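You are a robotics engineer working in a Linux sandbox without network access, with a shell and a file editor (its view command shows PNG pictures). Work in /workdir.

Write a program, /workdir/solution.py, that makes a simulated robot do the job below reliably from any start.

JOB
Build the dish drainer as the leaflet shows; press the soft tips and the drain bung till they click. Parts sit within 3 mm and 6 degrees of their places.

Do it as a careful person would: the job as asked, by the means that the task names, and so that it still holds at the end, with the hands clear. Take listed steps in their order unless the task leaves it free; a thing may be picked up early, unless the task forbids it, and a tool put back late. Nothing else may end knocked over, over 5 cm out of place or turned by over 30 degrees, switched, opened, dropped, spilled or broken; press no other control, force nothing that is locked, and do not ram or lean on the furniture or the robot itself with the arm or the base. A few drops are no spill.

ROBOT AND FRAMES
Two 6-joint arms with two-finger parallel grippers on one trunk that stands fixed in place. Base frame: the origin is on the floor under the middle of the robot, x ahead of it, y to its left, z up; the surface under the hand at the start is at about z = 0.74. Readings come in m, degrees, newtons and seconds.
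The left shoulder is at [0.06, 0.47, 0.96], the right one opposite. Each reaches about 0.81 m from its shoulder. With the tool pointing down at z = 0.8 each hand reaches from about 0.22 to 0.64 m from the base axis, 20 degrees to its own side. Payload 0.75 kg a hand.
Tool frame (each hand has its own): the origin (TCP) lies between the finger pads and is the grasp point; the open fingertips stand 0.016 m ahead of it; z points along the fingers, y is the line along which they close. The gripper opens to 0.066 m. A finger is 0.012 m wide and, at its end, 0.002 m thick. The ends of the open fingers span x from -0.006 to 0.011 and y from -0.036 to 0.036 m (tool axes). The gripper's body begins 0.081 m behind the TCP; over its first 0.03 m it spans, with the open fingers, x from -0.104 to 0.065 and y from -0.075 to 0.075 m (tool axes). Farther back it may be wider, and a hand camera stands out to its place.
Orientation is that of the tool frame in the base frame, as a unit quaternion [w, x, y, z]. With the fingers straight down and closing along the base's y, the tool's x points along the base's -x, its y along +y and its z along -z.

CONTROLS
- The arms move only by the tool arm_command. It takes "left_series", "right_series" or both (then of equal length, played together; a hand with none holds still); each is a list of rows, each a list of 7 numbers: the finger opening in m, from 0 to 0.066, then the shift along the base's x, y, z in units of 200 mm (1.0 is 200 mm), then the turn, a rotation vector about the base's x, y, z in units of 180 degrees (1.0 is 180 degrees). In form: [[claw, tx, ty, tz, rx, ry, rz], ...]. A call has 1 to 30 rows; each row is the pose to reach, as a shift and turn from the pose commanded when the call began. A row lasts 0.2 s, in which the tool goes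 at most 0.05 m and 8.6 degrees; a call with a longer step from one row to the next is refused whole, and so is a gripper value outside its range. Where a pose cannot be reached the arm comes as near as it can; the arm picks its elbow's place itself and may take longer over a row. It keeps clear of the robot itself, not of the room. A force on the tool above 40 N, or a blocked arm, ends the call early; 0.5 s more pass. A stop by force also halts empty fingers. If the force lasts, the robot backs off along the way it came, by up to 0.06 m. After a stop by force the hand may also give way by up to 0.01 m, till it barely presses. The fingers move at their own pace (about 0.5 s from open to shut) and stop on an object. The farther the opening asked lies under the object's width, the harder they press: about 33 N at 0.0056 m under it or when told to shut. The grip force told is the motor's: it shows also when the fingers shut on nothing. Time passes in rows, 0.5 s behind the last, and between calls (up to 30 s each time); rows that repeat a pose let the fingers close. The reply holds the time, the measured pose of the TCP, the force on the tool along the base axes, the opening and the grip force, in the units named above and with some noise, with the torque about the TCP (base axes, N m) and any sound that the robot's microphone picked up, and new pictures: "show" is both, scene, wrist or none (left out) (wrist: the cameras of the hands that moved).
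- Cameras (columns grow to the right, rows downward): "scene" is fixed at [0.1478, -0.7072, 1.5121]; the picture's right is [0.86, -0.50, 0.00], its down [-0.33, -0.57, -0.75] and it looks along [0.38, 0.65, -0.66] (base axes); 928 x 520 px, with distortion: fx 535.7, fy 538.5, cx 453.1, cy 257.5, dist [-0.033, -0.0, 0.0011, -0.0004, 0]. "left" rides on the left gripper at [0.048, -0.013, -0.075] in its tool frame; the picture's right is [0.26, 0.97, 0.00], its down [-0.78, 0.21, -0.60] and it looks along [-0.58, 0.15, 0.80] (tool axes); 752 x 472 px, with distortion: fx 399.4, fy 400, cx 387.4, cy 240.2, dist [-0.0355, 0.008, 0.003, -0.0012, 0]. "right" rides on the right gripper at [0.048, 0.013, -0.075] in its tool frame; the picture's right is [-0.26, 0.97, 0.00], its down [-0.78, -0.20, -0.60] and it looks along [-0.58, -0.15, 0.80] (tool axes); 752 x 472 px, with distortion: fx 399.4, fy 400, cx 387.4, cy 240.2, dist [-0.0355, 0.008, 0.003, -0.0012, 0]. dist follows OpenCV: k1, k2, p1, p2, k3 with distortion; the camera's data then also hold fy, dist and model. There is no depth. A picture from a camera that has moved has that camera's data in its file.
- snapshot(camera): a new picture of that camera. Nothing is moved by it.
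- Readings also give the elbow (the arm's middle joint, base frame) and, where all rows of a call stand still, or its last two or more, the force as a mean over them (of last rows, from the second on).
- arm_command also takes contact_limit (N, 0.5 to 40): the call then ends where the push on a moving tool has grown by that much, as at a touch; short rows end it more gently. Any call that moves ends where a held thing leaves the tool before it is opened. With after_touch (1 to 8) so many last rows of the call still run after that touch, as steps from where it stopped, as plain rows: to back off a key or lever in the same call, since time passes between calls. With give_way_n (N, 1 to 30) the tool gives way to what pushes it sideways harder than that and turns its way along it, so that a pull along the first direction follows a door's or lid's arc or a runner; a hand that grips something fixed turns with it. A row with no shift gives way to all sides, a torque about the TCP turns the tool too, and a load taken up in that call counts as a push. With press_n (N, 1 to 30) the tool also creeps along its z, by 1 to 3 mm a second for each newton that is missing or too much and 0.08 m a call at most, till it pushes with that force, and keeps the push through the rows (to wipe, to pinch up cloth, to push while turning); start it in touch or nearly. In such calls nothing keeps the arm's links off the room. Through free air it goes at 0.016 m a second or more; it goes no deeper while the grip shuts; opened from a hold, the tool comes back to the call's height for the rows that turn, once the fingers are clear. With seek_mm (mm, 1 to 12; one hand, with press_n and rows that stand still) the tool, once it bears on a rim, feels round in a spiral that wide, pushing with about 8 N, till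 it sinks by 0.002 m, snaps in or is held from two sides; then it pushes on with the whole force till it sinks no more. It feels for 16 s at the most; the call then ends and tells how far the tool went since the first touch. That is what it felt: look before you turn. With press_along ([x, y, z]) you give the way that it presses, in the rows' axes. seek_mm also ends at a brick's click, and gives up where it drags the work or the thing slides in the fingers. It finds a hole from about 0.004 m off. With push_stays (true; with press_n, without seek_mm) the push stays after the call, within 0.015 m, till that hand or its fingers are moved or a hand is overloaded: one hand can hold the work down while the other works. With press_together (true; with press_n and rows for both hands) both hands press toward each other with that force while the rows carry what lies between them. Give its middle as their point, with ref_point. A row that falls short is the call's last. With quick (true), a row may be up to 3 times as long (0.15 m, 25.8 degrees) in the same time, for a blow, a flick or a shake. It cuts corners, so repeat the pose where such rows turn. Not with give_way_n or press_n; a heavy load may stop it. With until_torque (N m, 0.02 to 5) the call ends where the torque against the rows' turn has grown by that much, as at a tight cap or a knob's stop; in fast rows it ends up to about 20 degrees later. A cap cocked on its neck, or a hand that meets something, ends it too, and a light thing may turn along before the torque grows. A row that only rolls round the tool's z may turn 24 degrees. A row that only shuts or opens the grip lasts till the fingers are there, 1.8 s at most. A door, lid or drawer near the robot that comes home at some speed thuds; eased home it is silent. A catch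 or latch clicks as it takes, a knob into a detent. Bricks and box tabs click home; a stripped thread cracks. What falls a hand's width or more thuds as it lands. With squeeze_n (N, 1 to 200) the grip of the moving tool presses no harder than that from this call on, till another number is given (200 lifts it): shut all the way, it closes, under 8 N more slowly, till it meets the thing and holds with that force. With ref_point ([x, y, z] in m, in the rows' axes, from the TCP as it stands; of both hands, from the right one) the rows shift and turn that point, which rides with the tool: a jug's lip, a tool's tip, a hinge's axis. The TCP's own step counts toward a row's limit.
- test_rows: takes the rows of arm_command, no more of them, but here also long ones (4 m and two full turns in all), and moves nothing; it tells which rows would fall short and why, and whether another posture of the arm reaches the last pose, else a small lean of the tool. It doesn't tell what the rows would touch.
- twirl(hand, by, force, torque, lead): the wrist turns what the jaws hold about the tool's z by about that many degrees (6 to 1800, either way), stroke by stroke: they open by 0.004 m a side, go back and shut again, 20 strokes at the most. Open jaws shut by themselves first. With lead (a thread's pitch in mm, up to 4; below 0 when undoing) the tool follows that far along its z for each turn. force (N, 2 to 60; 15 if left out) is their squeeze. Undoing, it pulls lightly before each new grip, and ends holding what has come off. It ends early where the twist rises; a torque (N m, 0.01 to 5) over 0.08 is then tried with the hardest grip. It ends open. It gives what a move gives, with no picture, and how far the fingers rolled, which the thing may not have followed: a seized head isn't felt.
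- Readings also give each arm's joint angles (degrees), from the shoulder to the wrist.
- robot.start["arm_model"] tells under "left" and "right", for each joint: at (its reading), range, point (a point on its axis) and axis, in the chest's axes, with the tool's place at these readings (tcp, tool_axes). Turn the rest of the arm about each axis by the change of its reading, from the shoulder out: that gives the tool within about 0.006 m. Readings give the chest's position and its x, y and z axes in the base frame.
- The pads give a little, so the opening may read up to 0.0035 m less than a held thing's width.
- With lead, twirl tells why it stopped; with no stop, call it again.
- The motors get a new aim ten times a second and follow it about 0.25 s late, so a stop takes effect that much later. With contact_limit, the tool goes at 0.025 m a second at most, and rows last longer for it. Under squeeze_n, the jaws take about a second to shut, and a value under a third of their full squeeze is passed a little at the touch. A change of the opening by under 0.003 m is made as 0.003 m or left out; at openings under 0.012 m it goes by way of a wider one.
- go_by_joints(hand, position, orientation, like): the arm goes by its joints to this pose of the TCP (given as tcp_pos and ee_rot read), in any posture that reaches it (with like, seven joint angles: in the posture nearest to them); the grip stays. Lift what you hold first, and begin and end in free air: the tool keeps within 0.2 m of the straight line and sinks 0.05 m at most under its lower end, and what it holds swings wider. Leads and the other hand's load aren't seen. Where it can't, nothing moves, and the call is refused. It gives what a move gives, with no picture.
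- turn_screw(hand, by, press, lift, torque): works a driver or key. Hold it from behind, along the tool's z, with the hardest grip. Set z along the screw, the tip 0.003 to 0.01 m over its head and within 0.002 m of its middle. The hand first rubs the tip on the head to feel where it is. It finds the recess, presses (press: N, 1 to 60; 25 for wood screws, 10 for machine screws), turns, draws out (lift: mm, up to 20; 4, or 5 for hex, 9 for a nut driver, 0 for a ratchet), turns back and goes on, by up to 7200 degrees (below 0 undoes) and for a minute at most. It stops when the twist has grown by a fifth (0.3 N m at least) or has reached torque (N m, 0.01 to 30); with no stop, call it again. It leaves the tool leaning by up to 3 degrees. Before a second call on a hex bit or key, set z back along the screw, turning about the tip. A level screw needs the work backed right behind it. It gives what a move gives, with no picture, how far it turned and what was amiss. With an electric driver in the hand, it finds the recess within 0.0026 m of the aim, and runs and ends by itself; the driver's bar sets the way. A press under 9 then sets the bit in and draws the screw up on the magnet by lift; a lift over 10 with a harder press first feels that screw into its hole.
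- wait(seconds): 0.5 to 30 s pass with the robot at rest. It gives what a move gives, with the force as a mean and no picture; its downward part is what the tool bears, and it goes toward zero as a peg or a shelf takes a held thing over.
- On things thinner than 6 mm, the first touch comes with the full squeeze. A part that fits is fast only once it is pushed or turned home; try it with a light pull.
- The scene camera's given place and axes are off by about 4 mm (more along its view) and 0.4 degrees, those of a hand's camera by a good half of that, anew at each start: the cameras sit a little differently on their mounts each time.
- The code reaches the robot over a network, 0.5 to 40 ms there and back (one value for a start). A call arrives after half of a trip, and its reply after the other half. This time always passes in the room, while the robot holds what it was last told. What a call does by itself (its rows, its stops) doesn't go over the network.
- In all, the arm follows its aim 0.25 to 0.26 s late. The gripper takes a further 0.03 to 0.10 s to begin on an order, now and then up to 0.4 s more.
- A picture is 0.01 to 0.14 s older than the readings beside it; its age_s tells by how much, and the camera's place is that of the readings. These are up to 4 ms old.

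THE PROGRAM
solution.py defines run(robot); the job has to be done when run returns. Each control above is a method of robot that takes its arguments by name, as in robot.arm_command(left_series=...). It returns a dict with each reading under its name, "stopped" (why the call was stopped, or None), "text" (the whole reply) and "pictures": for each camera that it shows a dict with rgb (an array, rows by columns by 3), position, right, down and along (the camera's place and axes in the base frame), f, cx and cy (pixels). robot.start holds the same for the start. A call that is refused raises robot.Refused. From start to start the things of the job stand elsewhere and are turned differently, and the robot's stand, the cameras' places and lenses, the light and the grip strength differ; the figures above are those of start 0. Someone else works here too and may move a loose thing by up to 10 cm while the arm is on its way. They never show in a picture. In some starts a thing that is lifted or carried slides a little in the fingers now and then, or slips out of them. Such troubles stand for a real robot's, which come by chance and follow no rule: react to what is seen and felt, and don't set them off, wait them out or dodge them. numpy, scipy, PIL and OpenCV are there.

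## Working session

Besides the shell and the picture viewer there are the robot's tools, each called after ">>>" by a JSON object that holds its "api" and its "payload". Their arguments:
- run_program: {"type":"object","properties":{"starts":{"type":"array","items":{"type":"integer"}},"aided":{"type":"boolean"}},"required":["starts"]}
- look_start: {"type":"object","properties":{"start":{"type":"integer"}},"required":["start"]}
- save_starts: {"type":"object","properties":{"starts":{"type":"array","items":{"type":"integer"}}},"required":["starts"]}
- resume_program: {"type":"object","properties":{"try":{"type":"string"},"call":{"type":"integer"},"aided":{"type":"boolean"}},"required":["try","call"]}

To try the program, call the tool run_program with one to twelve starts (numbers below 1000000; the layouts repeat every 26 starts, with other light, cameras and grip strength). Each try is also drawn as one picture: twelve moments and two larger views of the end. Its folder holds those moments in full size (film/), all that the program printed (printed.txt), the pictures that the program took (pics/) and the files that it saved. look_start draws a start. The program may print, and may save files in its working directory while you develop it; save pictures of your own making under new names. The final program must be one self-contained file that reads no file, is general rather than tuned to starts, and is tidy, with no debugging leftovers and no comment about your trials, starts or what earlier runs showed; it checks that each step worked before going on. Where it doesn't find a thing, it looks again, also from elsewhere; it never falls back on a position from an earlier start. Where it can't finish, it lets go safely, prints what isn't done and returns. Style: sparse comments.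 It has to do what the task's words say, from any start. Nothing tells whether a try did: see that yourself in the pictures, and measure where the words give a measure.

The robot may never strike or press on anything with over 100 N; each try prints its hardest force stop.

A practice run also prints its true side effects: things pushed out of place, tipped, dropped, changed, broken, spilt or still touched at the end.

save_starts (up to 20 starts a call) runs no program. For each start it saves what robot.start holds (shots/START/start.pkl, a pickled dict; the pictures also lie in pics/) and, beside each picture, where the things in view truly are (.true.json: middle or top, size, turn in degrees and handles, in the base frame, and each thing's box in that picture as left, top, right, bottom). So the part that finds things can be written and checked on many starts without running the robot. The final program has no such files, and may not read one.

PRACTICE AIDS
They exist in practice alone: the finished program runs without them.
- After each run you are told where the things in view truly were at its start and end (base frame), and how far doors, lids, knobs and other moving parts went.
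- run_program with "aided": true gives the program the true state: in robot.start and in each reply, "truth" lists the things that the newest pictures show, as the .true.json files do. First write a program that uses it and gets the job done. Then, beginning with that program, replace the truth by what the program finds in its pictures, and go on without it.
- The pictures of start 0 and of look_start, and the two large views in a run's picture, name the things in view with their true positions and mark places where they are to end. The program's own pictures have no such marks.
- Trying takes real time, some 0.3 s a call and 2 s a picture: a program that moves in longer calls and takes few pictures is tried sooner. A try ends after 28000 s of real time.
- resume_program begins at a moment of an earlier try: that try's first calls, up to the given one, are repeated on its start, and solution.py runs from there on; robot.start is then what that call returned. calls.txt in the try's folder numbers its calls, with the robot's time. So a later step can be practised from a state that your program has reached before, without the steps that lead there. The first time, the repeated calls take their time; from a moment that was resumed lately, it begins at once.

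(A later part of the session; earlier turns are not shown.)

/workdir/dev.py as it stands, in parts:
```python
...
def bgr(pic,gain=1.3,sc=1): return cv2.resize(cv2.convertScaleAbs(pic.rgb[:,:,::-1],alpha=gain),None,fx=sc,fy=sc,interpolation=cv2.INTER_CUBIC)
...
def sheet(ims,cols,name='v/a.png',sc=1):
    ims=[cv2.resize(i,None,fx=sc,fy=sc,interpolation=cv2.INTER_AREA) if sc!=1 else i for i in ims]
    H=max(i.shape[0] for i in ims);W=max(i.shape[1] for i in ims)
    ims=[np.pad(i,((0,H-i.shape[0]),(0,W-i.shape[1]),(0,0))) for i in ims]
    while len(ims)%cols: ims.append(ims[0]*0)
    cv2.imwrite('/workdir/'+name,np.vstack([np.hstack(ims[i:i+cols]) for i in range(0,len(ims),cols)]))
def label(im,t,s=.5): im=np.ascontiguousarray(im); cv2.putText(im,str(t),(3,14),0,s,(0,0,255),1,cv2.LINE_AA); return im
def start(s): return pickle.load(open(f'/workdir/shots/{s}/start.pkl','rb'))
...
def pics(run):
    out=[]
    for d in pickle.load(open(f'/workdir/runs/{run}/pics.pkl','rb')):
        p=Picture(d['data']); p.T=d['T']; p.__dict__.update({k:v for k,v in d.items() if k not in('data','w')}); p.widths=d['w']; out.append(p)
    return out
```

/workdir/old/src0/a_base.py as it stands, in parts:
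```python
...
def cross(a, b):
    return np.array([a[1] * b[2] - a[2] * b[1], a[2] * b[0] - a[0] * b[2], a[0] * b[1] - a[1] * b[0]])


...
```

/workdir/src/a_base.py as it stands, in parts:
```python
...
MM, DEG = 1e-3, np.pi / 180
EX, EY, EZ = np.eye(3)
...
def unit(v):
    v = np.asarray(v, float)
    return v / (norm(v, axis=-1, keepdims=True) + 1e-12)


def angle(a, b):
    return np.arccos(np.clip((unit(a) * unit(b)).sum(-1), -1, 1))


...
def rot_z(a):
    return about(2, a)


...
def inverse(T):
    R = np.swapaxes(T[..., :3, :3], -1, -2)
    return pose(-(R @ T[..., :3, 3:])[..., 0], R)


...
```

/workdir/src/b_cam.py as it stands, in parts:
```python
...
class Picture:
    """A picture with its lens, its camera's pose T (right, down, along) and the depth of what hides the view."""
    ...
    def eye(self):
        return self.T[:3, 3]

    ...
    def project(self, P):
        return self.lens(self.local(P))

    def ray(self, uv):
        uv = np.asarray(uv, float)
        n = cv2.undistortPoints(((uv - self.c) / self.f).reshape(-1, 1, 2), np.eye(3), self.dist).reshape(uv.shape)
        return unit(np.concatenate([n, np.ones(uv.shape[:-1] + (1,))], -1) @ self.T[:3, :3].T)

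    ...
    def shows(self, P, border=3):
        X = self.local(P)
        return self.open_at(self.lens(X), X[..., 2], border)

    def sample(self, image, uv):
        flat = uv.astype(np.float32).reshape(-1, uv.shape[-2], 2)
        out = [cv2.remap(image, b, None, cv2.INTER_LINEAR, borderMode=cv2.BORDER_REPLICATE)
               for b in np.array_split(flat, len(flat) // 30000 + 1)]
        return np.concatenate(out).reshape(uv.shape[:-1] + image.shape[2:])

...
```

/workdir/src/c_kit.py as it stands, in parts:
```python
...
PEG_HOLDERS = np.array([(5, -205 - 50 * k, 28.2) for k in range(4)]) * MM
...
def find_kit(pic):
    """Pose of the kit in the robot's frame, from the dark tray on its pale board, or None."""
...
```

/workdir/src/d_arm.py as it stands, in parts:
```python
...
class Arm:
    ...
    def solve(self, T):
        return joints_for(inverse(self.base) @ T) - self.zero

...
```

View /workdir/v/a.png

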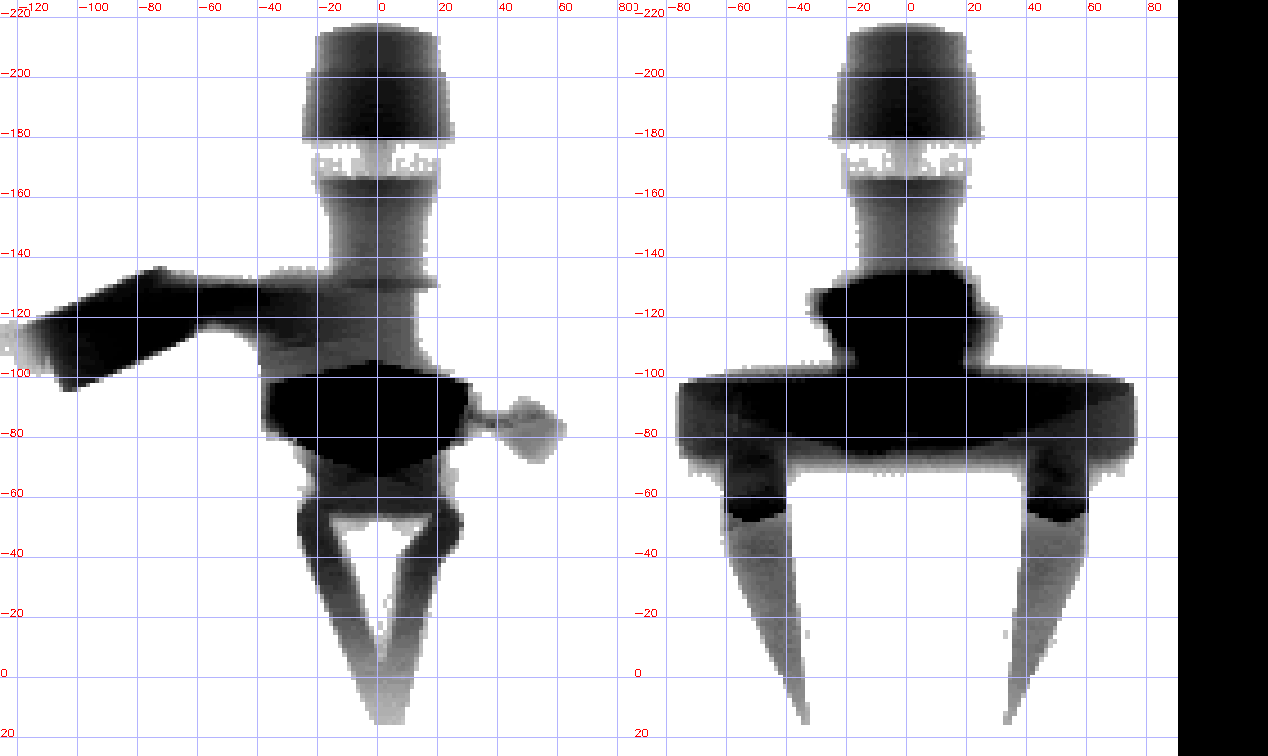

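View /workdir/v/b.png

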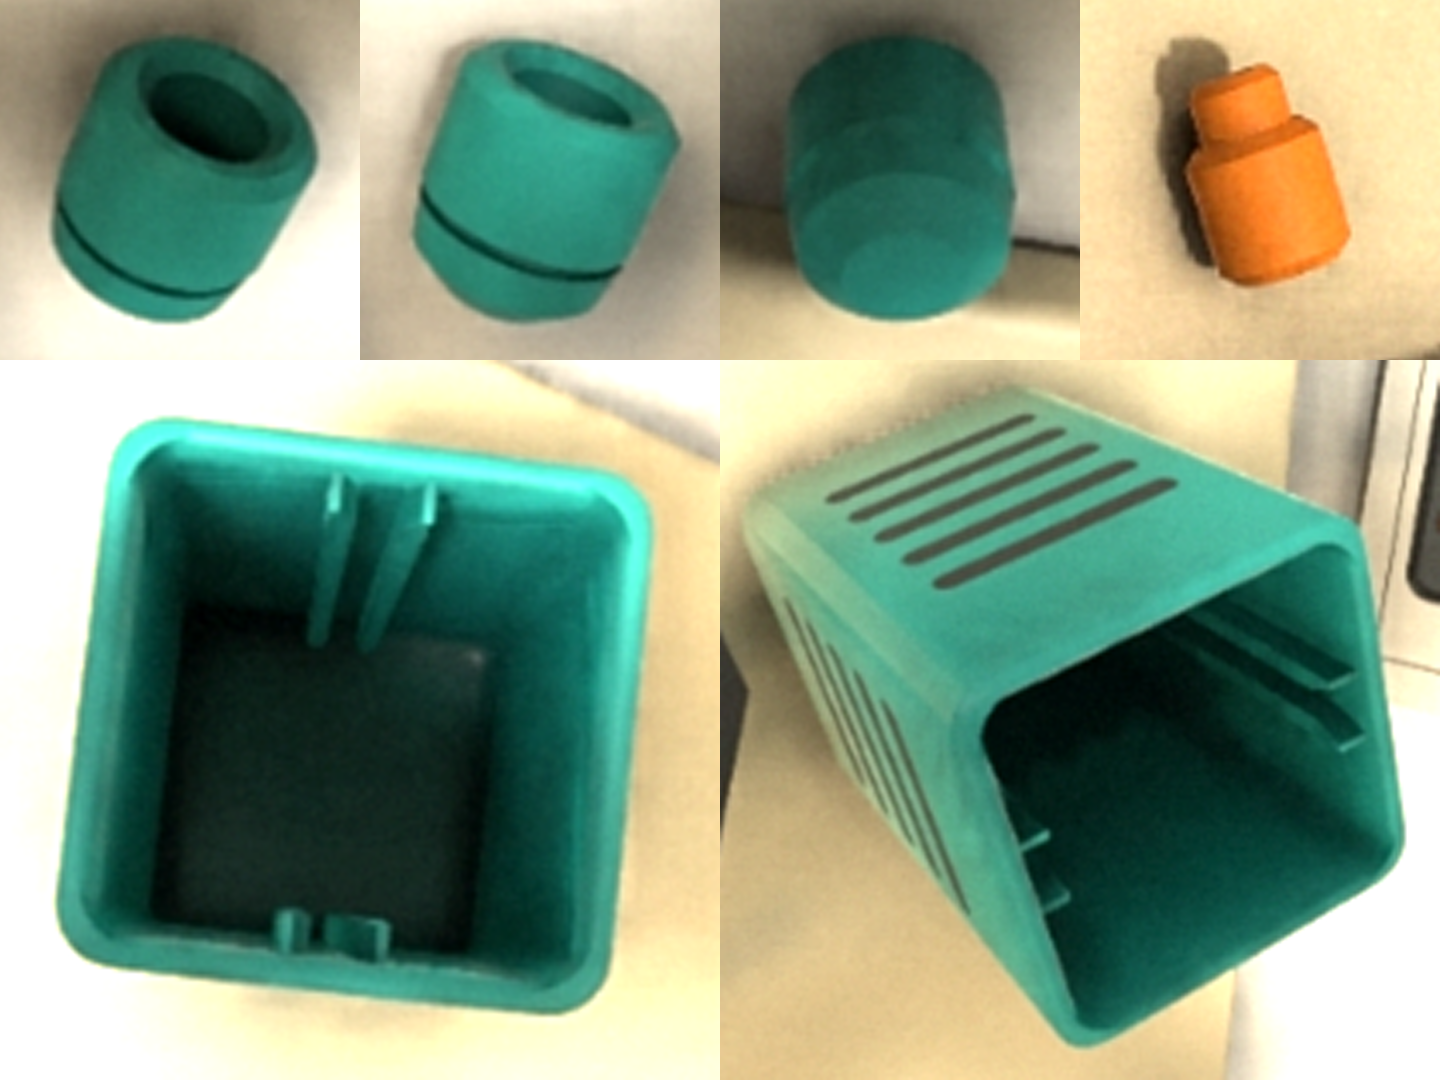

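```bash
cd /workdir
cat > t.py <<'E'
from dev import *
V=pics('010_start0')
def rect(p,o,u,v,W,H,sc=4,step=10):
    a,b=np.meshgrid(np.arange(-W,W,1/sc),np.arange(H,-5,-1/sc)); P=o+(a[...,None]*u+b[...,None]*v)*MM
    im=p.sample(bgr(p,1.5),p.project(P)).copy()
    for t in range(-200,300,step):
        x=int((t+W)*sc); y=int((H-t)*sc)
        for s in range(-200,300,step): cv2.circle(im,(x,int((H-s)*sc)),1,(255,0,0) if t*s else (0,0,255),-1)
    return im
ims=[rect(V[i],np.array([-.01,.185,.012]),EX,EZ,55,97) for i in(3,1)]+[rect(V[i],np.array([.13,.29,.012]),EX,EZ,30,108) for i in(3,)]
p=V[9]; c=np.array([.659-.528,-.254,.012]); 
R=rot_z(18*DEG)
ims+=[rect(p,c-R[:,0]*.026,R[:,1],EZ,32,92),rect(V[12],c-R[:,1]*-.026,R[:,0],EZ,32,92)]
ims+=[rect(V[i],PEG_HOLDERS[k]*[1,1,0]+EZ*.012,unit(np.cross(EZ,V[i].eye-PEG_HOLDERS[k])),EZ,12,106) for i,k in((5,0),(5,1))]
H=max(i.shape[0] for i in ims); cv2.imwrite('v/a.png',np.hstack([np.pad(i,((H-i.shape[0],0),(0,4),(0,0))) for i in ims]))
sheet([label(bgr(V[i]),i) for i in(3,5,15,16)],2,'v/b.png')
E
python3 t.py
```

```text
(no output)
```

View /workdir/v/a.png

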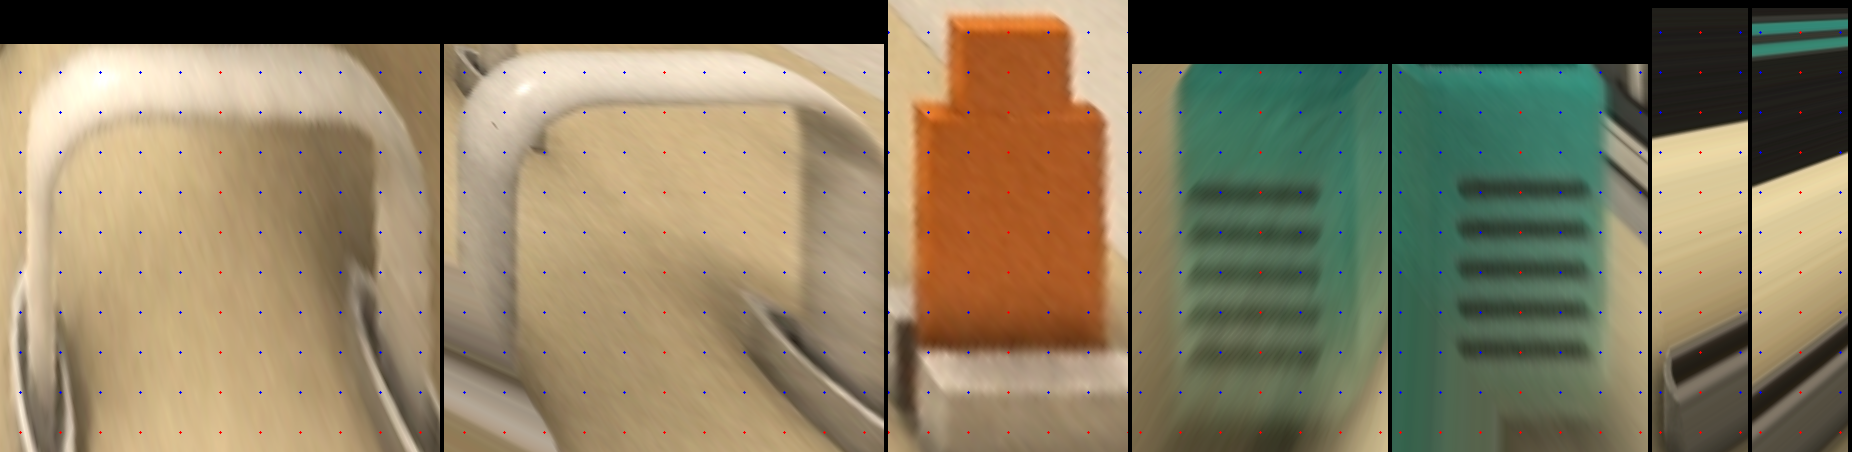

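View /workdir/v/b.png

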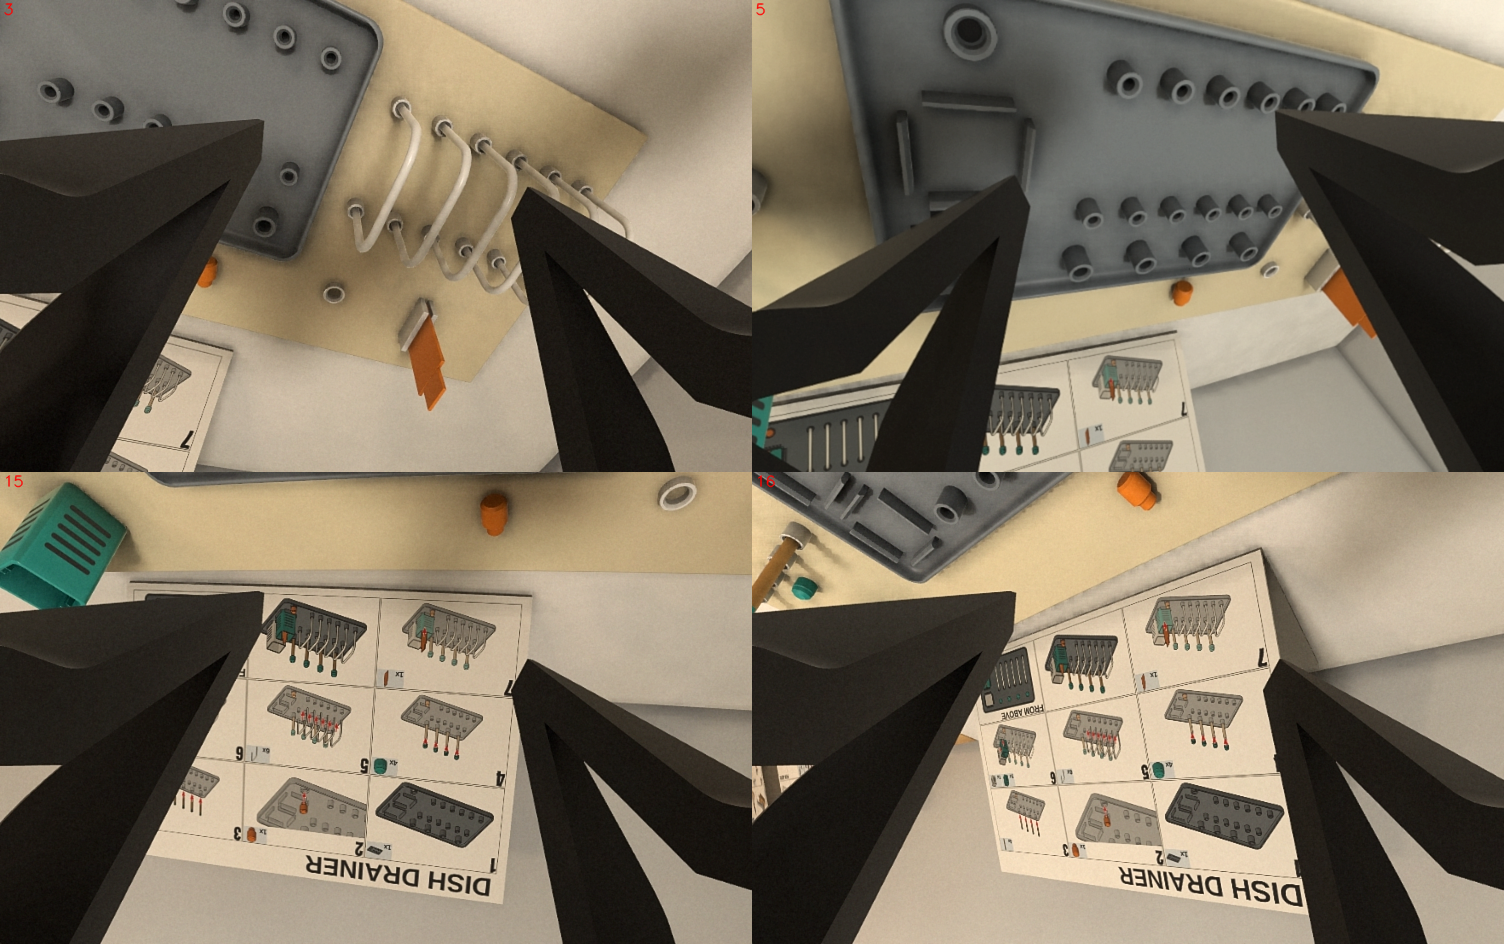

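```bash
cd /workdir; cat > t.py <<'E'
from dev import *
V=pics('010_start0')
def tri(*obs):
    A=np.zeros((3,3));b=np.zeros(3)
    for i,uv in obs: d=V[i].ray(np.array(uv,float)); M=np.eye(3)-np.outer(d,d); A+=M; b+=M@V[i].eye
    P=np.linalg.solve(A,b); return P*1e3,[round(norm(V[i].project(P)-uv),1) for i,uv in obs]
print('bot+y',tri((15,(532,122)),(16,(510,77)),(5,(424,333)),(3,(234,348))))
print('bot-y',tri((15,(131,110)),(13,(257,40))))
print('top+y',tri((15,(503,431)),(13,(514,409))))
print('top-y',tri((16,(250,399)),(12,(237,447))))
ims=[]
for s in (0,1,10):
    p=Picture(start(s)['pictures']['scene']); p.T=inverse(find_kit(p))@p.T
    xs,ys=np.arange(-.5,.5,.002),np.arange(.8,-.8,-.002); P=np.stack(np.meshgrid(xs,ys,[0.]),-1)[:,:,0]
    im=p.sample(bgr(p,1.2),p.project(P))*p.shows(P)[...,None]; im=np.ascontiguousarray(im.astype(np.uint8))
    for x in range(0,500,50):
        for y in range(0,800,50): cv2.circle(im,(x,y),2,(0,0,255) if x==250 or y==400 else (255,0,0),-1)
    ims.append(im)
sheet(ims,3)
E
python3 t.py
```

```text
bot+y (array([240.87, 131.04,   2.08]), [np.float64(1.7), np.float64(1.2), np.float64(2.8), np.float64(2.7)])
bot-y (array([ 224.69, -286.63,    1.93]), [np.float64(0.5), np.float64(0.8)])
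top+y (array([382.37, 125.48, 269.07]), [np.float64(3.8), np.float64(2.8)])
top-y (array([ 373.1 , -295.04,  265.88]), [np.float64(0.1), np.float64(0.1)])
```

View /workdir/v/a.png

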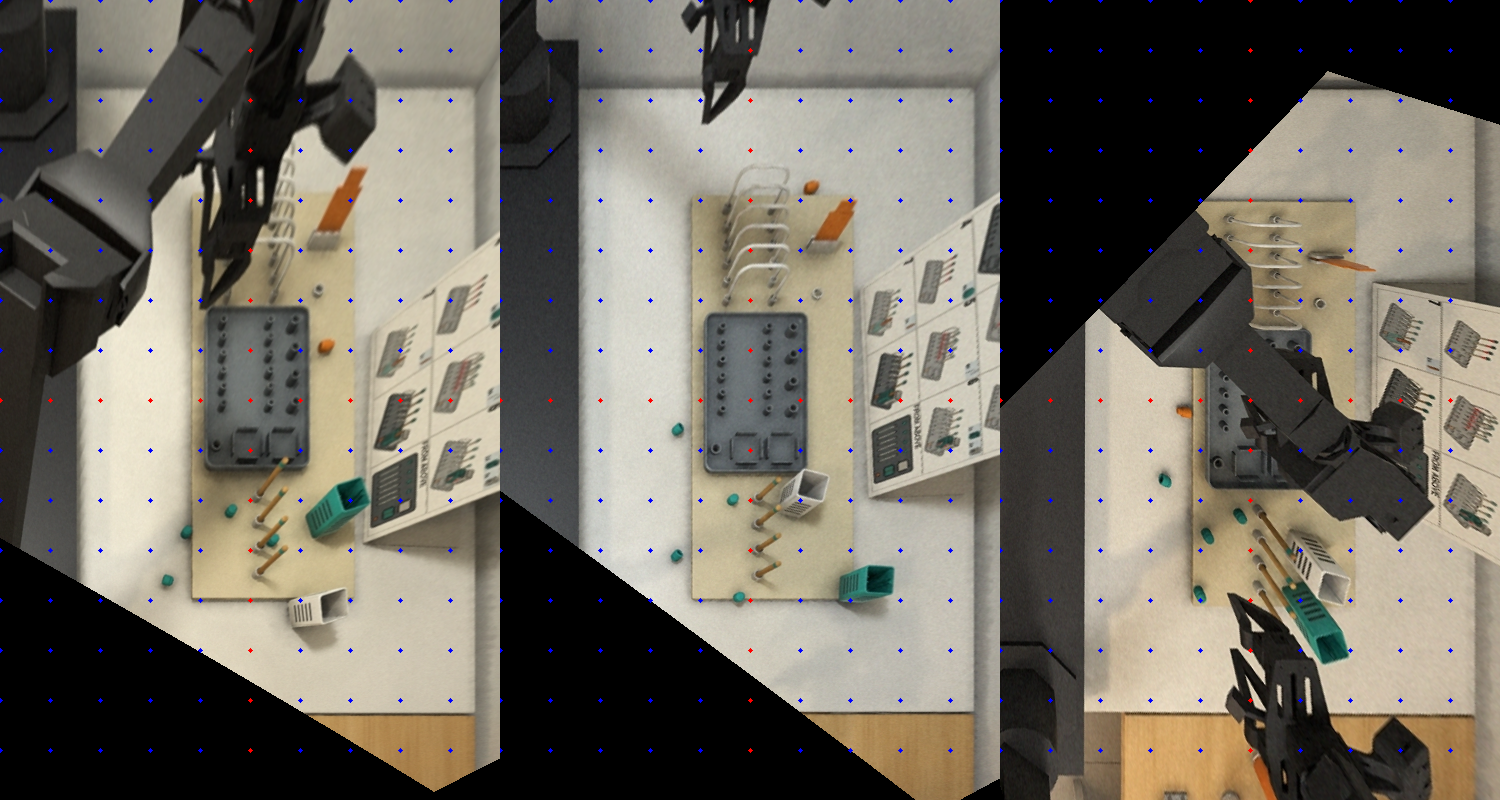

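```bash
cd /workdir; cat > t.py <<'E'
from dev import *
V=pics('010_start0')
a,b=np.array([240.87,131.04,2.08])*MM,np.array([224.69,-286.63,1.93])*MM; t=np.array([382.37+373.1,125.48-295.04,269.07+265.88])/2*MM
o=(a+b)/2; u=unit(b-a); v=t-o; print(norm(v),v@u,np.degrees(angle(v,EZ))); v=unit(v-u*(v@u))
U,W=np.meshgrid(np.arange(-220,220,.4),np.arange(315,-10,-.4)); P=o+(U[...,None]*u+W[...,None]*v)*MM
S=np.stack([np.where(p.shows(P)[...,None],p.sample(bgr(p,1.15),p.project(P)),0) for p in (V[12],V[15],V[13],V[16])]).astype(int)
ok=np.stack([cv2.erode((cv2.morphologyEx((s.mean(2)>85).astype(np.uint8),cv2.MORPH_CLOSE,np.ones((3,3))) ),np.ones((1,1))) for s in S])
im=np.where((U>20)[...,None],np.where((W<110)[...,None],S[2],S[0]),S[1]).astype(np.uint8).copy()
for x in range(-200,201,50):
    for y in range(0,301,50): cv2.circle(im,(int((x+220)*2.5),int((315-y)*2.5)),2,(255,0,0) if x else (0,0,255),-1)
cv2.imwrite('v/a.png',im)
E
python3 t.py
```

```text
0.30254762129291324 0.0012733344676870786 28.663890111657736
```

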